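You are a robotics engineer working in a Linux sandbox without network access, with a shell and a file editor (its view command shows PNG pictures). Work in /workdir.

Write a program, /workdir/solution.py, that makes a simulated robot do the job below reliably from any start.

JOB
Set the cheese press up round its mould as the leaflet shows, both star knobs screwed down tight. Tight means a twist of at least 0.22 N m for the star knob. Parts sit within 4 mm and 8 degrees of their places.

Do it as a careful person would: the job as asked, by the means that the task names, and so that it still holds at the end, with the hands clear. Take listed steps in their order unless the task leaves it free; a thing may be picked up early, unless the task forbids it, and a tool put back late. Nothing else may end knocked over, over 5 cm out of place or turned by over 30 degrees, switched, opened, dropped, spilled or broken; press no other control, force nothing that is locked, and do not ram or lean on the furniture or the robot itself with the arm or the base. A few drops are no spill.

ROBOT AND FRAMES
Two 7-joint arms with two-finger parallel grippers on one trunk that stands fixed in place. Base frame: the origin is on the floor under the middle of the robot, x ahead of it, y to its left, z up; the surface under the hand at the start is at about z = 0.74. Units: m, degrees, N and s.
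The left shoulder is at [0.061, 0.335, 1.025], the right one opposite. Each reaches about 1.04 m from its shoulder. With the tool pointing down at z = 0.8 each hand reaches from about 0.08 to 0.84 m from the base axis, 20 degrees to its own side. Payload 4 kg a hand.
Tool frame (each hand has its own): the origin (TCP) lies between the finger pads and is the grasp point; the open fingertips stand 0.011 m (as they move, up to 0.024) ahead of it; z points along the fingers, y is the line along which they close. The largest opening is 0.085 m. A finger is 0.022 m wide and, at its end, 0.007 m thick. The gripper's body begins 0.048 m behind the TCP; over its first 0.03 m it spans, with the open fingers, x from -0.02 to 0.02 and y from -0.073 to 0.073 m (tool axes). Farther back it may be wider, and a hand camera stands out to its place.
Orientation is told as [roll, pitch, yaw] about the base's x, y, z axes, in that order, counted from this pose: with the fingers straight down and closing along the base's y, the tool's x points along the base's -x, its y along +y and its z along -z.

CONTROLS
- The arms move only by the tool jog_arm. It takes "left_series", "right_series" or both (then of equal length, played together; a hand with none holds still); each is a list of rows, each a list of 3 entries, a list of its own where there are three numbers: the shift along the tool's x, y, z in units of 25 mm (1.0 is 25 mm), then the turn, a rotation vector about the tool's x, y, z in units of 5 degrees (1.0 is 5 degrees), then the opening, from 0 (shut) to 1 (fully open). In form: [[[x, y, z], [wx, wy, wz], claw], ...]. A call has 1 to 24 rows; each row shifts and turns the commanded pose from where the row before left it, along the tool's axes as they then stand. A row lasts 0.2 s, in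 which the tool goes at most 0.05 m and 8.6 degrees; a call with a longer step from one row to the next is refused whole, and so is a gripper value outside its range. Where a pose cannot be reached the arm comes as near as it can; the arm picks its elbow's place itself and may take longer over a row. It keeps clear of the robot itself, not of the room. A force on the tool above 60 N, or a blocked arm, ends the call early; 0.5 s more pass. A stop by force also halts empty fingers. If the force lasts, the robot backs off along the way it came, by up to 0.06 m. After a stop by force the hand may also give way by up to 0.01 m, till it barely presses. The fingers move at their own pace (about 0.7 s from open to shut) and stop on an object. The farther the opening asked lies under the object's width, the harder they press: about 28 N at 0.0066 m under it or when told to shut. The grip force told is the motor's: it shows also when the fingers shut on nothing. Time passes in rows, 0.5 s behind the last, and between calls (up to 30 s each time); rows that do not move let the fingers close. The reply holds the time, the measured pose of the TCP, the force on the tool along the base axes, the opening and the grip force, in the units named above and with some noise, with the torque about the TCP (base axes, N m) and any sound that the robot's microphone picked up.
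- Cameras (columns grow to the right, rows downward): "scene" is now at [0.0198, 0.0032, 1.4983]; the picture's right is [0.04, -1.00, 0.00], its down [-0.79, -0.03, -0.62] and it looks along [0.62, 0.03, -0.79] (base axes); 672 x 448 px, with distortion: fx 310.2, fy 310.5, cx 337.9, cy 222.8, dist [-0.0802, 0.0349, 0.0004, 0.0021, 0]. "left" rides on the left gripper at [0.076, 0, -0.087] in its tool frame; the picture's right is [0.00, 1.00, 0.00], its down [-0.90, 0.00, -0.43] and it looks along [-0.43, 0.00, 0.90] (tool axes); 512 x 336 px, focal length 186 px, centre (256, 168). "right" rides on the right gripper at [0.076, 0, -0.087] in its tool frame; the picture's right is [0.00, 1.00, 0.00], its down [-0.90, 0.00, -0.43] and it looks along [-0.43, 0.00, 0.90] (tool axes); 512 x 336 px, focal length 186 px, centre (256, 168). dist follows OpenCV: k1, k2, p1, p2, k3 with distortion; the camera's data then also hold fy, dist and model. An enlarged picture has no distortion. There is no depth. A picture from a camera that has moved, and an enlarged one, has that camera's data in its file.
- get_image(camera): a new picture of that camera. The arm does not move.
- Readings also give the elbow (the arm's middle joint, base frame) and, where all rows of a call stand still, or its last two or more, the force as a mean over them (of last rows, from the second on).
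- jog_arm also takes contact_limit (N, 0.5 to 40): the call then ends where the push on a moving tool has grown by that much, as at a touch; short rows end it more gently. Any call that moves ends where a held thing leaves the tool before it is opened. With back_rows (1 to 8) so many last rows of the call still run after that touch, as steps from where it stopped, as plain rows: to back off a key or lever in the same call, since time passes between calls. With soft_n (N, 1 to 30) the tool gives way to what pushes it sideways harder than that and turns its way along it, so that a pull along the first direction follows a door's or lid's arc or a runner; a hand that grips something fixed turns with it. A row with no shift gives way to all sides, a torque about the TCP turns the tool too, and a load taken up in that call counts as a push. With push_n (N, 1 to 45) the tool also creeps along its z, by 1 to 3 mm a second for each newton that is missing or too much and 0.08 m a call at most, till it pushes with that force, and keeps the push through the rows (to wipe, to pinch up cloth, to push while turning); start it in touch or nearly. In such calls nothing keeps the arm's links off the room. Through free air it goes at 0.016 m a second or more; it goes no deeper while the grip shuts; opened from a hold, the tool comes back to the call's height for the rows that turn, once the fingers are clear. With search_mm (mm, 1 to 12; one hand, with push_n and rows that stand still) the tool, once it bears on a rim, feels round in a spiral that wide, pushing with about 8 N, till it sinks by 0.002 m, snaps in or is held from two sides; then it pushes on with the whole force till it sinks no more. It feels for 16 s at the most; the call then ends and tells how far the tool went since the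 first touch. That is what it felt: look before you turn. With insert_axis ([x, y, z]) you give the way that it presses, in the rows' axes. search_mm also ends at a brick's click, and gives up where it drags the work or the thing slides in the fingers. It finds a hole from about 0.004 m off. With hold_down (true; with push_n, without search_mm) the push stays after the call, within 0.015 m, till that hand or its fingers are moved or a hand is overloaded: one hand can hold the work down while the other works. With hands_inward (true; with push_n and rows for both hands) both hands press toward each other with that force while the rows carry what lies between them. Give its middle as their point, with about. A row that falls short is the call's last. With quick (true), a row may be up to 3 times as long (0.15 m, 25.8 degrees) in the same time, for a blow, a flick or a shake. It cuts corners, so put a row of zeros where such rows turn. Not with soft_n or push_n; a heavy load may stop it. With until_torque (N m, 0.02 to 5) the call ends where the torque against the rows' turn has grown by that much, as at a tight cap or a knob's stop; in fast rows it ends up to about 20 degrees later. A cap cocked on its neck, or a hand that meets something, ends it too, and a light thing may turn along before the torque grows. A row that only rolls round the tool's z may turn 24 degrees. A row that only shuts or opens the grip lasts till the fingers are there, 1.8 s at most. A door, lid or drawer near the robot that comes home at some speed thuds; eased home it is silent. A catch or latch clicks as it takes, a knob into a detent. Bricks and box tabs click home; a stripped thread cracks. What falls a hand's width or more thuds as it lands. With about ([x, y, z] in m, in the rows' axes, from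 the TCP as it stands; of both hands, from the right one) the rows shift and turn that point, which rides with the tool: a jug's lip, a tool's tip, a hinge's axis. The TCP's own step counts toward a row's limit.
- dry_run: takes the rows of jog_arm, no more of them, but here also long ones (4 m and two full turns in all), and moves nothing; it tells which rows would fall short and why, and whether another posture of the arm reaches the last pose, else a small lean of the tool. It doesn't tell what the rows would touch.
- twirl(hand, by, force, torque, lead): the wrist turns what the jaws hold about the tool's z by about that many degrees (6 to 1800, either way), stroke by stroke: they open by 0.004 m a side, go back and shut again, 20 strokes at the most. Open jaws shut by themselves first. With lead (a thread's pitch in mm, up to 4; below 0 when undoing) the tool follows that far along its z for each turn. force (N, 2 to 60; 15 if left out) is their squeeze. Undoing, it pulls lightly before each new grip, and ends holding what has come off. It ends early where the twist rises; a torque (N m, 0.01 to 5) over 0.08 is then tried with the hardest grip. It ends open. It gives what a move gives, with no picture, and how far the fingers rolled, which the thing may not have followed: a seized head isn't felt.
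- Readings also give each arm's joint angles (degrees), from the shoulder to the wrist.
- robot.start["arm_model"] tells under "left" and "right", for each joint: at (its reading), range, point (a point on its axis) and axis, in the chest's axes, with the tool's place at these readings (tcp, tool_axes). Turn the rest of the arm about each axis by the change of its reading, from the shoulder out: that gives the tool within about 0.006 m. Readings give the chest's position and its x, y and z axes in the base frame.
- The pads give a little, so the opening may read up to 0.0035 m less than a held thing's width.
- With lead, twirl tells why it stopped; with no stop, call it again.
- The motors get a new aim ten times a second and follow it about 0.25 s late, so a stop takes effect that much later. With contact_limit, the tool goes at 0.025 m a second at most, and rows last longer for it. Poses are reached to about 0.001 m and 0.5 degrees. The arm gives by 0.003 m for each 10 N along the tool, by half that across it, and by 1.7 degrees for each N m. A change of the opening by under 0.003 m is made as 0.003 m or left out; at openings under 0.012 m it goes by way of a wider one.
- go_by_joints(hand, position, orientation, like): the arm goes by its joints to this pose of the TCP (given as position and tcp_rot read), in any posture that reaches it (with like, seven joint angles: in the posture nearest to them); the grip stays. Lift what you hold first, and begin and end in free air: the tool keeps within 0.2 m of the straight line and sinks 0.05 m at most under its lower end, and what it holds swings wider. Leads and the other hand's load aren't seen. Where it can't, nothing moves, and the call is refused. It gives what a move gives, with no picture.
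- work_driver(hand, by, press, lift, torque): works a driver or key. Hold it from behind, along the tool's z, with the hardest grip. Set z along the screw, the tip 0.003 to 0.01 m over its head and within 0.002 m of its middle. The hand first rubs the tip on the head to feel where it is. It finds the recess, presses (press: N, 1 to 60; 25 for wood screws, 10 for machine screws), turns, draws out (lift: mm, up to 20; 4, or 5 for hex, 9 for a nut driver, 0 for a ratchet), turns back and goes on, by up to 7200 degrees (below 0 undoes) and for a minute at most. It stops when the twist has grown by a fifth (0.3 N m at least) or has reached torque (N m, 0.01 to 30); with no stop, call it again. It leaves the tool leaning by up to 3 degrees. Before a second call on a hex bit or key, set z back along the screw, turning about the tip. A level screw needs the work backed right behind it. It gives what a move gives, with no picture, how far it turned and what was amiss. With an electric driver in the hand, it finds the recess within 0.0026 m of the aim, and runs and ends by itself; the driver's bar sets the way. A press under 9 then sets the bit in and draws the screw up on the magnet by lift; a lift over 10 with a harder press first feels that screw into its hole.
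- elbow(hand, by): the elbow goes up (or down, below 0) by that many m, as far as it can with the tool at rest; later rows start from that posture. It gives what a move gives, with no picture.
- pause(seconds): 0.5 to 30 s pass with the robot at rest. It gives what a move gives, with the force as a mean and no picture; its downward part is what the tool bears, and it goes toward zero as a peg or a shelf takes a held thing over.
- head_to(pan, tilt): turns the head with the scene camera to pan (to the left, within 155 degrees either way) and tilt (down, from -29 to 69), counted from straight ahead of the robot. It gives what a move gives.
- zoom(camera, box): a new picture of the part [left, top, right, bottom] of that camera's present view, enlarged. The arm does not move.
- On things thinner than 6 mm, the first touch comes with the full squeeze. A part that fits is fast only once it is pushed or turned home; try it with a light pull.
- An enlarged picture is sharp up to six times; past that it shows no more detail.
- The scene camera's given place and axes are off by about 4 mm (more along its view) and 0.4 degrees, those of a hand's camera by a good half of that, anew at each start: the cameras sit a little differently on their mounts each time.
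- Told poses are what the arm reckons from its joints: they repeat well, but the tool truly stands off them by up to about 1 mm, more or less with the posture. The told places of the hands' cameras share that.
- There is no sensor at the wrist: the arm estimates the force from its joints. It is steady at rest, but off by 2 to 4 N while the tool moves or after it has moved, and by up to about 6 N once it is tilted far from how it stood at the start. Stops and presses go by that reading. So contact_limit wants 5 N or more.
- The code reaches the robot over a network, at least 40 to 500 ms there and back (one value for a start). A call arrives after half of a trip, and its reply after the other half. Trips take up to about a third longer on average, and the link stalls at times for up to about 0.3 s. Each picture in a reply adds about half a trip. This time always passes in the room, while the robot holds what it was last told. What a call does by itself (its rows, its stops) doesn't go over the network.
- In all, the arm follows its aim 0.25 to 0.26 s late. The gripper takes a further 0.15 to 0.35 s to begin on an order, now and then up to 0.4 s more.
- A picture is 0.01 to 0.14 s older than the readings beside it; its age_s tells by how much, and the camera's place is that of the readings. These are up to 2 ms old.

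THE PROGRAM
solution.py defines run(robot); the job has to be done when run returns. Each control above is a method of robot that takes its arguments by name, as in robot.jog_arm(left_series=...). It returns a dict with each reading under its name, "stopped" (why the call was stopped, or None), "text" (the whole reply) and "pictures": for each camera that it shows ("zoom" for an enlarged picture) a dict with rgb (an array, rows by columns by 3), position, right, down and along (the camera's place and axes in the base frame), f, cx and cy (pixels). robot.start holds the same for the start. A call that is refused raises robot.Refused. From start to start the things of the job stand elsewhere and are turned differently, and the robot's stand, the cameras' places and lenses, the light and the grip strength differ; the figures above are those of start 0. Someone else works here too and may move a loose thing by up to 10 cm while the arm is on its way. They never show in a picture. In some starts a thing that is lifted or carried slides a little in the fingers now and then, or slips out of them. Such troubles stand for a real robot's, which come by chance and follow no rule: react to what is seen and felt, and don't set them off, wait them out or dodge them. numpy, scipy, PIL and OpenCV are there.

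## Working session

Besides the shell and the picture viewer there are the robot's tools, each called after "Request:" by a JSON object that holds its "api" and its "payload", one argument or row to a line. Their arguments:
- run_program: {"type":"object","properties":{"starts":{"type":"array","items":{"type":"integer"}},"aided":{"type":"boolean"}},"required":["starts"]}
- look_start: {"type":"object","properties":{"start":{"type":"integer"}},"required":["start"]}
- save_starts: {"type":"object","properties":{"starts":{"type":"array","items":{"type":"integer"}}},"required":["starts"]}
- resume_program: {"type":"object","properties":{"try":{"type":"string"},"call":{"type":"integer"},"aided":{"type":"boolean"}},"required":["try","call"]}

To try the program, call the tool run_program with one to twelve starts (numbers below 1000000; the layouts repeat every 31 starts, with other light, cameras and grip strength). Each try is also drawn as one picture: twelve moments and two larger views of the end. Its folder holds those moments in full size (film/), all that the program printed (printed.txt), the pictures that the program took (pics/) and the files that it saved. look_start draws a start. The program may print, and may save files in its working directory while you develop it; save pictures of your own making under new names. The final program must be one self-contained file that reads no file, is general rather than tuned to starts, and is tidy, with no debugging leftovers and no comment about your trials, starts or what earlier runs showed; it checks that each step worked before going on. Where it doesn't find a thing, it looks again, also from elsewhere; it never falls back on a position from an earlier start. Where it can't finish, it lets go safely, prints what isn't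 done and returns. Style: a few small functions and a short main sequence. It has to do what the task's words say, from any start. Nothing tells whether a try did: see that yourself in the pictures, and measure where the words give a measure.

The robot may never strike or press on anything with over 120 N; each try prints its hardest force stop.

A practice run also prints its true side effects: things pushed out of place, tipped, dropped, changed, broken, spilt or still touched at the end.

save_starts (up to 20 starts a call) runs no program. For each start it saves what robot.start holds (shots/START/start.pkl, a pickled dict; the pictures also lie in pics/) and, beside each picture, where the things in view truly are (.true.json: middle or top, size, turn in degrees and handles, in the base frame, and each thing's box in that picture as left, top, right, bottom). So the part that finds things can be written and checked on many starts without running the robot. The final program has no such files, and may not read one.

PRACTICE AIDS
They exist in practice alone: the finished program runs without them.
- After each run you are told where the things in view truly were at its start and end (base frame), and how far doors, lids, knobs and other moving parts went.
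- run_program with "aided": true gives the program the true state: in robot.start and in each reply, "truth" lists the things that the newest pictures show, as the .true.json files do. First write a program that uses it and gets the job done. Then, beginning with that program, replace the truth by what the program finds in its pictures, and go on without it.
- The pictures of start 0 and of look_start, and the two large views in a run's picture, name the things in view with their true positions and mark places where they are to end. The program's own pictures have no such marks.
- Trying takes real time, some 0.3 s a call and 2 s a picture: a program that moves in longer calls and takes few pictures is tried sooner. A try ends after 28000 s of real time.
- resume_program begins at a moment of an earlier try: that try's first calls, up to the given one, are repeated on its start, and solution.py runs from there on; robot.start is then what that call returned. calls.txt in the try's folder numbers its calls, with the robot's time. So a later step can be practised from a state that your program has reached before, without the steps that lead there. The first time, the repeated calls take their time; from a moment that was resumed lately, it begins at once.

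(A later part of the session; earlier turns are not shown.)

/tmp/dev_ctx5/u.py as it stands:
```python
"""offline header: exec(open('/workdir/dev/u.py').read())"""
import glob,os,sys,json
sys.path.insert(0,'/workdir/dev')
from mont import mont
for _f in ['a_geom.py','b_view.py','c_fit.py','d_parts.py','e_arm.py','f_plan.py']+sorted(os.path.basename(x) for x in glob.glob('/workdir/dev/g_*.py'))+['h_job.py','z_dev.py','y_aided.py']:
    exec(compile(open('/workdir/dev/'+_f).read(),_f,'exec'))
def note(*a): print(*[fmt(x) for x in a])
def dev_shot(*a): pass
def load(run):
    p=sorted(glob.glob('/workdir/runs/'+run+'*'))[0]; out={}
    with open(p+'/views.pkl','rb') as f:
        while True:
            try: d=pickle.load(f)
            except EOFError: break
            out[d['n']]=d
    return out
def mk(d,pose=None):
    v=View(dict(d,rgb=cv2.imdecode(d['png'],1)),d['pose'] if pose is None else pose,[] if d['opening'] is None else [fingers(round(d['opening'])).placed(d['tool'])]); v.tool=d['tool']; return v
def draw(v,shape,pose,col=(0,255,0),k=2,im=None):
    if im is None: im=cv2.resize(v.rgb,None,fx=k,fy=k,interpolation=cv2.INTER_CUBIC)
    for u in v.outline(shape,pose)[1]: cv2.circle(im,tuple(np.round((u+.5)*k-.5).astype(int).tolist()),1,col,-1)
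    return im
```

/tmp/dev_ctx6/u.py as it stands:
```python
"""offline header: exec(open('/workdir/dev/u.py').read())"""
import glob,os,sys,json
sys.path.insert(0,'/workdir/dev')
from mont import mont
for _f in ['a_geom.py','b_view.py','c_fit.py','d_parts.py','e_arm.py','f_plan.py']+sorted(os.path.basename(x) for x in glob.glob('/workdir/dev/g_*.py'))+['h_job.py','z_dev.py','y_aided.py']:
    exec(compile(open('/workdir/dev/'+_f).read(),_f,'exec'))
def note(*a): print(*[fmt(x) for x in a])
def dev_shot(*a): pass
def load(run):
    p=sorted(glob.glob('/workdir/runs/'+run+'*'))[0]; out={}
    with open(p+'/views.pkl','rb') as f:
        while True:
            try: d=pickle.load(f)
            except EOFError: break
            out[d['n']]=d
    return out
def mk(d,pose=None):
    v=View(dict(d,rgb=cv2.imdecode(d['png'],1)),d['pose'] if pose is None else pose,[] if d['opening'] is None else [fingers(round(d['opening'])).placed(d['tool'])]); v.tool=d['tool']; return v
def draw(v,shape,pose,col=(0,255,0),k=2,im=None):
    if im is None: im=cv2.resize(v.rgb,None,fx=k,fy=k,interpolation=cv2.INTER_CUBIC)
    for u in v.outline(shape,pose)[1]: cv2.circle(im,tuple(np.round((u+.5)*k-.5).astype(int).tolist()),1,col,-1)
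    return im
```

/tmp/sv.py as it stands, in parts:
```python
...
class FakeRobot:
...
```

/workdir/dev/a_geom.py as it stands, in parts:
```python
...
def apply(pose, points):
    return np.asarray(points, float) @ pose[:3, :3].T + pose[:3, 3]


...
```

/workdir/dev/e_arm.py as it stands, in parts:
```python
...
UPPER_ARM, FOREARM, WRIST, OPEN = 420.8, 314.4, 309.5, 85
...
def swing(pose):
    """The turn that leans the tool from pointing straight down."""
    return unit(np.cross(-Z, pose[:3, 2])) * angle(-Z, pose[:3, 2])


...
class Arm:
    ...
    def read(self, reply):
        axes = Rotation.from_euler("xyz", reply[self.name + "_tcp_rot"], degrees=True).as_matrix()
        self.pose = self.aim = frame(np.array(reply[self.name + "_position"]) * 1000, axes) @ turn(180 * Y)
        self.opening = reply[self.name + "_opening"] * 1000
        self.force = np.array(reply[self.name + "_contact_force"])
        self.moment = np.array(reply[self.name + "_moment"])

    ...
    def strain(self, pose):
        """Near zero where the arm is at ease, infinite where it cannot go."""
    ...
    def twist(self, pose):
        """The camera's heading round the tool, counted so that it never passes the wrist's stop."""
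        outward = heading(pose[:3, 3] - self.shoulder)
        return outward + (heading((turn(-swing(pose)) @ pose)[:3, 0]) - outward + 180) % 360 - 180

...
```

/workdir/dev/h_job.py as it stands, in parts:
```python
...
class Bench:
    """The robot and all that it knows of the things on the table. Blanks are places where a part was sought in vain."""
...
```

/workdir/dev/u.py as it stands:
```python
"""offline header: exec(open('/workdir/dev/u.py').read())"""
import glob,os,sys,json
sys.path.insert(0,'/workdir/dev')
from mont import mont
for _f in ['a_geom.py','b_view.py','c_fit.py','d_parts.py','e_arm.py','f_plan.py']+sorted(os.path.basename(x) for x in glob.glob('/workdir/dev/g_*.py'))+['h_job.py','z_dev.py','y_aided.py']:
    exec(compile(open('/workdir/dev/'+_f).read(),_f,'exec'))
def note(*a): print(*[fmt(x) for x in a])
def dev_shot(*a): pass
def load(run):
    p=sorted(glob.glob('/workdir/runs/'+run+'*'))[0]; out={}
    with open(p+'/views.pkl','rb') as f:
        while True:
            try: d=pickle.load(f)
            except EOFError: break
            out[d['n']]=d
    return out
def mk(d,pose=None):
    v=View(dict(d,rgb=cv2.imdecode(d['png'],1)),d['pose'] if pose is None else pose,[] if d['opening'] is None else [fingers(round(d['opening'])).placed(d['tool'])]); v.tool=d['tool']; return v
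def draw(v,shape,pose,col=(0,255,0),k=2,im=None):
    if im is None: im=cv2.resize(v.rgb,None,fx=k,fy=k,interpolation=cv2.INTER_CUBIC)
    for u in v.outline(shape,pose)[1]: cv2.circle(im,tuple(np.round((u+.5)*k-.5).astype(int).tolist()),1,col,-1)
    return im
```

View /tmp/m.png

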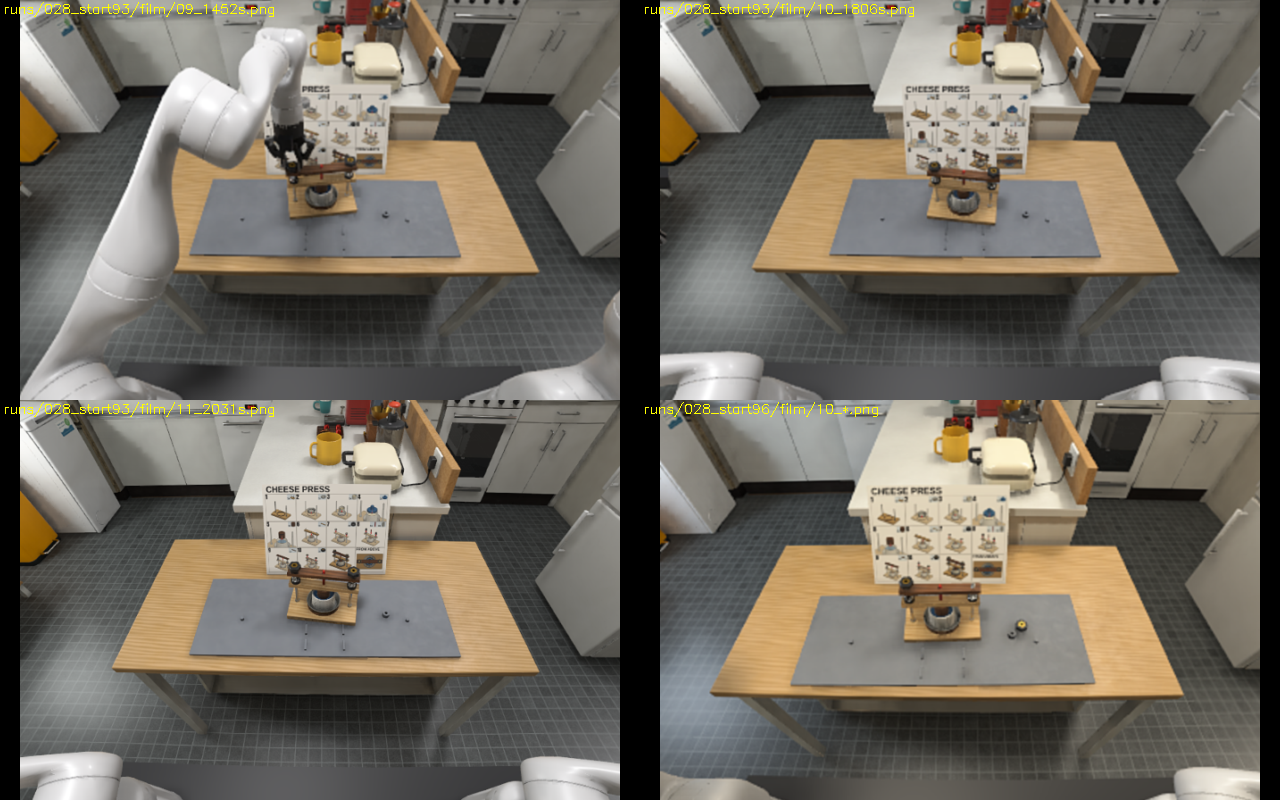

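```bash
cd /workdir; cat > /tmp/o.py <<'EOF'
exec(open('/tmp/sv.py').read().split("def prep")[0])
D=load('028_start93'); b=Bench(FakeRobot())
S=[d for d in D.values() if d['tag']=='see knob']
for d in S[8:16]:
    t=d['tool']; a=b.arms[0] if d['fits'][0][1,3]>0 else b.arms[1]
    print(d['n'],t[:3,3],swing(t),a.twist(t),'span',np.linalg.norm(apply(t,-WRIST*Z)-a.shoulder),a.strain(t),np.abs(d['fits'][0][:3,:3]@d['fits'][0][:3,:3].T-np.eye(3)).max(),d['fits'][0][3])
S=[d for d in D.values() if d['tag']=='base']
print([float(np.abs(d['fits'][0][:3,:3]@d['fits'][0][:3,:3].T-np.eye(3)).max()) for d in S[-3:]])
EOF
OMP_NUM_THREADS=1 python3 /tmp/o.py; f() { sed -E 's/^\[([0-9]+) r[0-9]+ c[0-9]+\] +/\1 /; s/  +/ /g' | cut -c1-${1:-150}; }; sed -n '/^\[89[0-9]/,/^\[95[0-9]/p' runs/028_start96/log.txt | f 200 | grep -v ends | head -24
```

```text
207 [631.08  82.98 985.71] [ 0.23  0.03 -0.  ] -79.93846072581941 span 679.9458555676263 0.0 1.4432899320127035e-15 [0. 0. 0. 1.]
208 [631.09  82.37 985.41] [-0.14  0.    0.  ] 0.010701464869725896 span 679.2064582291111 0.0 1.4432899320127035e-15 [0. 0. 0. 1.]
215 [617.31 104.18 987.2 ] [-0.28 -0.13  0.  ] -59.83365182223763 span 659.6226045560948 0.0 2.220446049250313e-15 [0. 0. 0. 1.]
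216 [618.85 103.98 986.96] [-0.31 -0.13  0.  ] -64.05756339129887 span 660.8472243105984 0.0 2.220446049250313e-15 [0. 0. 0. 1.]
219 [602.62 -95.08 986.56] [ 0.12  0.04 -0.  ] 60.11532342478492 span 651.3900507813906 0.0 4.440892098500626e-16 [0. 0. 0. 1.]
220 [603.98 -95.73 986.5 ] [ 0.07  0.12 -0.  ] 48.772687022384304 span 652.7153446646595 0.0 4.440892098500626e-16 [0. 0. 0. 1.]
225 [620.09  96.28 966.71] [-0.6 -0.4  0. ] 72.83862614631289 span 654.7441225334074 0.0 9.992007221626409e-16 [0. 0. 0. 1.]
226 [620.9   96.32 967.99] [-0.62 -0.88  0.  ] 69.81349021245612 span 653.6870791744642 0.0 9.992007221626409e-16 [0. 0. 0. 1.]
[8.881784197001252e-16, 8.881784197001252e-16, 4.440892098500626e-16]
```

```bash
cd /workdir; wc -l dev/*.py; cat dev/build.sh
```

```text
   152 dev/a_geom.py
   101 dev/b_view.py
    92 dev/c_fit.py
   140 dev/d_parts.py
    24 dev/e1.py
    31 dev/e2.py
    31 dev/e3.py
   182 dev/e_arm.py
   170 dev/f_plan.py
    35 dev/fitdims.py
   132 dev/g_find.py
   594 dev/h_job.py
    53 dev/lib0.py
    36 dev/meas.py
    12 dev/mont.py
     5 dev/s.py
     1 dev/state.py
     6 dev/t.py
    22 dev/u.py
    10 dev/undef.py
    12 dev/vm.py
    20 dev/x1.py
    31 dev/x2.py
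    35 dev/x3.py
    11 dev/x4.py
    23 dev/x5.py
    21 dev/x6.py
    46 dev/xk.py
    69 dev/y_aided.py
    43 dev/z_dev.py
  2140 total
#!/bin/bash
# usage: build.sh extra files...
cd /workdir/dev
cat a_geom.py b_view.py c_fit.py d_parts.py e_arm.py f_plan.py $(ls g_*.py 2>/dev/null) h_job.py z_dev.py "$@" > ../solution.py
```

```bash
cd /workdir/dev; cat a_geom.py b_view.py
```

```text
"""Assembles the cheese press. Lengths are in mm, angles in degrees, poses are 4x4 matrices."""
from contextlib import suppress
from copy import copy
from dataclasses import dataclass
from functools import cache, partial
from itertools import product, zip_longest

import cv2
import numpy as np
from numpy.linalg import inv
from scipy.spatial.transform import Rotation

X, Y, Z = np.eye(3)


# ---------------------------------------------------------------- poses

def unit(v):
    return v / np.maximum(np.linalg.norm(v, axis=-1, keepdims=True), 1e-9)


def frame(at=(0, 0, 0), axes=np.eye(3)):
    pose = np.eye(4)
    pose[:3, :3], pose[:3, 3] = axes, at
    return pose


def turn(vector):
    return frame(axes=Rotation.from_rotvec(vector, degrees=True).as_matrix())


def turn_of(pose):
    return Rotation.from_matrix(pose[:3, :3]).as_rotvec(degrees=True)


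def apply(pose, points):
    return np.asarray(points, float) @ pose[:3, :3].T + pose[:3, 3]


def nudged(pose, shift=(0, 0, 0), vector=(0, 0, 0)):
    """The pose shifted, and turned about its own origin, along the outer axes."""
    return frame(pose[:3, 3] + shift, turn(vector)[:3, :3] @ pose[:3, :3])


def raised(pose, height):
    return frame(pose[:3, 3] + height * Z, pose[:3, :3])


def difference(pose, other):
    """The shift and the turn that lead from the other pose to this one."""
    return np.r_[pose[:3, 3] - other[:3, 3], turn_of(pose @ inv(other))]


def angle(a, b):
    return np.degrees(np.arccos(np.clip(unit(a) @ unit(b), -1, 1)))


def heading(v):
    return np.degrees(np.arctan2(v[1], v[0]))


def spaced(first, last, longest):
    return np.linspace(first, last, 1 + int(np.ceil(abs(last - first) / longest)))


# ---------------------------------------------------------------- shapes

@dataclass
class Shape:
    """Edges are rows of (point, tangent, radius): with a radius, the outline of a round bar."""
    edges: np.ndarray
    distance: callable

    def __add__(self, other):
        return Shape(np.vstack([self.edges, other.edges]),
                     lambda p: np.minimum(self.distance(p), other.distance(p)))

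    def placed(self, pose):
        edges = np.c_[apply(pose, self.edges[:, :3]), self.edges[:, 3:6] @ pose[:3, :3].T, self.edges[:, 6]]
        back = inv(pose)
        return Shape(edges, lambda p: self.distance(apply(back, p)))


def path(points, radius=0):
    middles, tangents = (points[1:] + points[:-1]) / 2, unit(np.diff(points, axis=0))
    return np.vstack([np.c_[middles, tangents, np.full(len(middles), r)] for r in {radius, -radius}])


def line(a, b, radius=0, step=3):
    return path(np.linspace(a, b, 2 + int(np.linalg.norm(np.subtract(a, b)) / step)), radius)


def circle(radius, z, x=0, wave=lambda a: 1):
    a = np.radians(np.arange(-.5, 360))
    rows = path(np.c_[x + radius * wave(a) * np.cos(a), radius * wave(a) * np.sin(a), np.full(len(a), z)])
    return rows[::12 if radius < 7 else 6 if radius < 25 else 4]


def revolved(profile, wave=lambda a: 1):
    """A solid turned from a closed (radius, height) profile that runs outward along its underside first."""
    corners = np.array(profile, float)
    low = np.array([-4, corners[:, 1].min() - 4])
    high = corners.max(0) + 4
    mask = np.zeros(((high - low) * 8).astype(int)[::-1] + 1, np.uint8)
    drawn = np.where([True, False] & (corners == 0), low, corners)
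    cv2.fillPoly(mask, [np.round((drawn - low) * 8).astype(np.int32)], 1)
    table = (cv2.distanceTransform(1 - mask, cv2.DIST_L2, 5) - cv2.distanceTransform(mask, cv2.DIST_L2, 5)) / 8

    def distance(p):
        r, z = np.hypot(p[..., 0], p[..., 1]) / wave(np.arctan2(p[..., 1], p[..., 0])), p[..., 2]
        near_r, near_z = np.minimum(r, high[0] - .2), np.clip(z, low[1], high[1] - .2)
        inner = table[((near_z - low[1]) * 8 + .5).astype(int), ((near_r - low[0]) * 8 + .5).astype(int)]
        return inner + np.hypot(r - near_r, z - near_z)

    edges = [circle(r, z, wave=wave) for r, z in corners if r > 0]
    edges += [line((0, 0, z0), (0, 0, z1), r0, 1.5) for (r0, z0), (r1, z1) in zip(corners, corners[1:])
              if r0 == r1 and z1 > z0 + 4 and wave(0) == 1]
    return Shape(np.vstack(edges), distance)


def box(size, rounding=0):
    half = np.array(size) / 2
    corners = np.array(list(product((-1, 1), repeat=3))) * (half - rounding)
    edges = [line(a, b, rounding, 3 if np.abs(a - b).sum() < 40 else 6) for a, b in product(corners, corners)
             if (a != b).sum() == 1 and a.sum() < b.sum()]

    def distance(p):
        out = np.abs(p) - half + rounding
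        return np.linalg.norm(np.maximum(out, 0), axis=-1) + np.minimum(out.max(-1), 0) - rounding

    return Shape(np.vstack(edges), distance)


def block(low, high, rounding=0):
    return box(np.subtract(high, low), rounding).placed(frame(np.add(low, high) / 2))


def with_edges(shape, *edges):
    return Shape(np.vstack([shape.edges, *edges]), shape.distance)


def coil(radius, wire, turns, heights):
    """A spring whose wire is at the given heights after the given numbers of turns."""
    t = np.linspace(0, turns[-1], int(24 * turns[-1]) + 1)
    points = np.c_[radius * np.cos(2 * np.pi * t), radius * np.sin(2 * np.pi * t), np.interp(t, turns, heights)]

    def distance(p):
        laps = np.arctan2(p[..., 1], p[..., 0])[..., None] / (2 * np.pi) % 1 + np.arange(np.ceil(turns[-1]))
        gap = np.abs(np.interp(laps, turns, heights) - p[..., 2:]).min(-1)
        return np.hypot(np.hypot(p[..., 0], p[..., 1]) - radius, gap) - wire

    return Shape(path(points, wire), distance)


# ---------------------------------------------------------------- pictures

class View:
    """A picture with the pose of its camera, and whatever may stand in front of the things sought."""

    def __init__(self, picture, pose, screens=(), faint=.15):
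        self.rgb, self.pose, self.screens, self.faint = picture["rgb"], pose, screens, faint
        self.f, self.centre = picture["f"], np.array([picture["cx"], picture["cy"]]) - .5
        tone = cv2.GaussianBlur(np.sqrt(self.rgb.astype(np.float32) + 8), (0, 0), 1)
        self.slope = [cv2.Sobel(tone, -1, 1, 0) / 8, cv2.Sobel(tone, -1, 0, 1) / 8]
        self.lines = self.thin_lines()

    def thin_lines(self):
        """For each pixel on an edge, the cosine and sine of twice its direction, times its clearness."""
        gx, gy = self.slope
        both = np.dstack([(gx * gx - gy * gy).sum(2), 2 * (gx * gy).sum(2)])
        power = np.linalg.norm(both, axis=2)
        way = np.arctan2(both[..., 1], both[..., 0]) / 2
        step = np.dstack([np.cos(way), np.sin(way)])
        grid = np.dstack(np.meshgrid(np.arange(power.shape[1]), np.arange(power.shape[0])))
        ridge = (power >= sample(power, grid + step)) & (power > sample(power, grid - step))
        floor = self.faint ** 2 + 6 * np.percentile(power, 35)
        return (both * (ridge / (power + floor))[..., None]).astype(np.float32)

    def past(self, others, part):
        """The same view, knowing that the other parts may hide this one."""
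        sight = np.linspace(part.middle, self.pose[:3, 3], 30)
        view = copy(self)
        view.screens = [*self.screens, *(o for o in others if o.distance(sight).min() < part.radius)]
        return view

    def project(self, points, shifts=None):
        """The points' pixels; with shifts, a row of them for each shift."""
        q = np.moveaxis(apply(inv(self.pose), points), -1, 0)
        if shifts is not None:
            q = q[:, None].astype(np.float32) + (shifts @ self.pose[:3, :3]).T[..., None].astype(np.float32)
        depth = np.maximum(q[2], 1) / self.f
        return np.stack([q[0] / depth + float(self.centre[0]), q[1] / depth + float(self.centre[1])], -1)

    def scale(self, point):
        """Pixels for each mm at that point."""
        return self.f / apply(inv(self.pose), point)[2]

    def on_level(self, pixels, z):
        rays = np.insert((np.asarray(pixels) - self.centre) / self.f, 2, 1, axis=-1) @ self.pose[:3, :3].T
        return self.pose[:3, 3] + rays * (z - self.pose[2, 3]) / rays[..., 2:]

    def outline(self, shape, pose):
        """The shape's edge points that show in this picture, with their pixels and their normals there."""
        eye = apply(inv(pose), self.pose[:3, 3])
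        points, tangents, radii = shape.edges[:, :3], shape.edges[:, 3:6], shape.edges[:, 6:]
        sight = eye - points
        side = unit(np.cross(tangents, sight))
        toward = np.cross(side, tangents)
        share = radii / np.maximum((toward * sight).sum(1, keepdims=True), 1.01 * np.abs(radii) + 1e-9)
        points = points + radii * (side * np.sqrt(1 - share ** 2) + toward * share)
        pixels = self.project(apply(pose, points))
        keep = ((pixels > 3) & (pixels < np.array(self.rgb.shape[1::-1]) - 4)).all(1)
        points, tangents, pixels = points[keep], tangents[keep], pixels[keep]
        rays = points[:, None] + unit(eye - points)[:, None] * np.geomspace(1, 110, 34)[:, None]
        keep = shape.distance(rays).min(1, initial=9) > -.25
        for screen in self.screens:
            keep[keep] = in_sight(apply(pose, points[keep]), self.pose[:3, 3], screen)
        points, pixels = points[keep], pixels[keep]
        along = unit(self.project(apply(pose, points + .1 * tangents[keep])) - pixels)
        return apply(pose, points), pixels, along[:, ::-1] * (1, -1)

    def nearest_edges(self, pixels, normals, reach):
        """How far along each normal the best edge lies, and how clear it is."""
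        steps = np.arange(-np.ceil(reach) - 1, np.ceil(reach) + 2)
        spots = pixels[:, None] + normals[:, None] * steps[:, None]
        along = normals[:, None, ::-1] * (1, -1)
        gx, gy = (sum(sample(g, spots + k * along) for k in (-2, 0, 2)) / 3 for g in self.slope)
        nx, ny = normals[:, None, :1], normals[:, None, 1:]
        across = np.linalg.norm(gx * nx + gy * ny, axis=2)
        slanted = np.linalg.norm(gx * ny - gy * nx, axis=2)[:, 1:-1]
        before, here, after = across[:, :-2], across[:, 1:-1], across[:, 2:]
        peak = (here >= before) & (here > after) & (here > 2 * slanted)
        offset = steps[1:-1] + np.where(peak, (before - after) / np.minimum(before - 2 * here + after, -1e-9) / 2, 0)
        clear = peak * here ** 2 / (here ** 2 + self.faint ** 2)
        best = np.arange(len(pixels)), (clear * np.exp(-(offset / reach) ** 2)).argmax(1)
        return offset[best], clear[best]


def in_sight(points, eye, screen):
    """Which of the points the screen does not hide from the eye."""
    way, span = unit(eye - points), np.linalg.norm(eye - points, axis=1)
    gone, clear = np.ones(len(points)), np.ones(len(points), bool)
    while (going := np.flatnonzero(clear & (gone < span))).size:
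        room = screen.distance(points[going] + way[going] * gone[going, None])
        clear[going] = room > .3
        gone[going] += np.maximum(room, 3)
    return clear


def sample(image, spots):
    """The image's values at rows of pixels."""
    return np.concatenate([cv2.remap(image, some.astype(np.float32), None, cv2.INTER_LINEAR)
                           for some in np.split(spots, range(30000, len(spots), 30000))])
```

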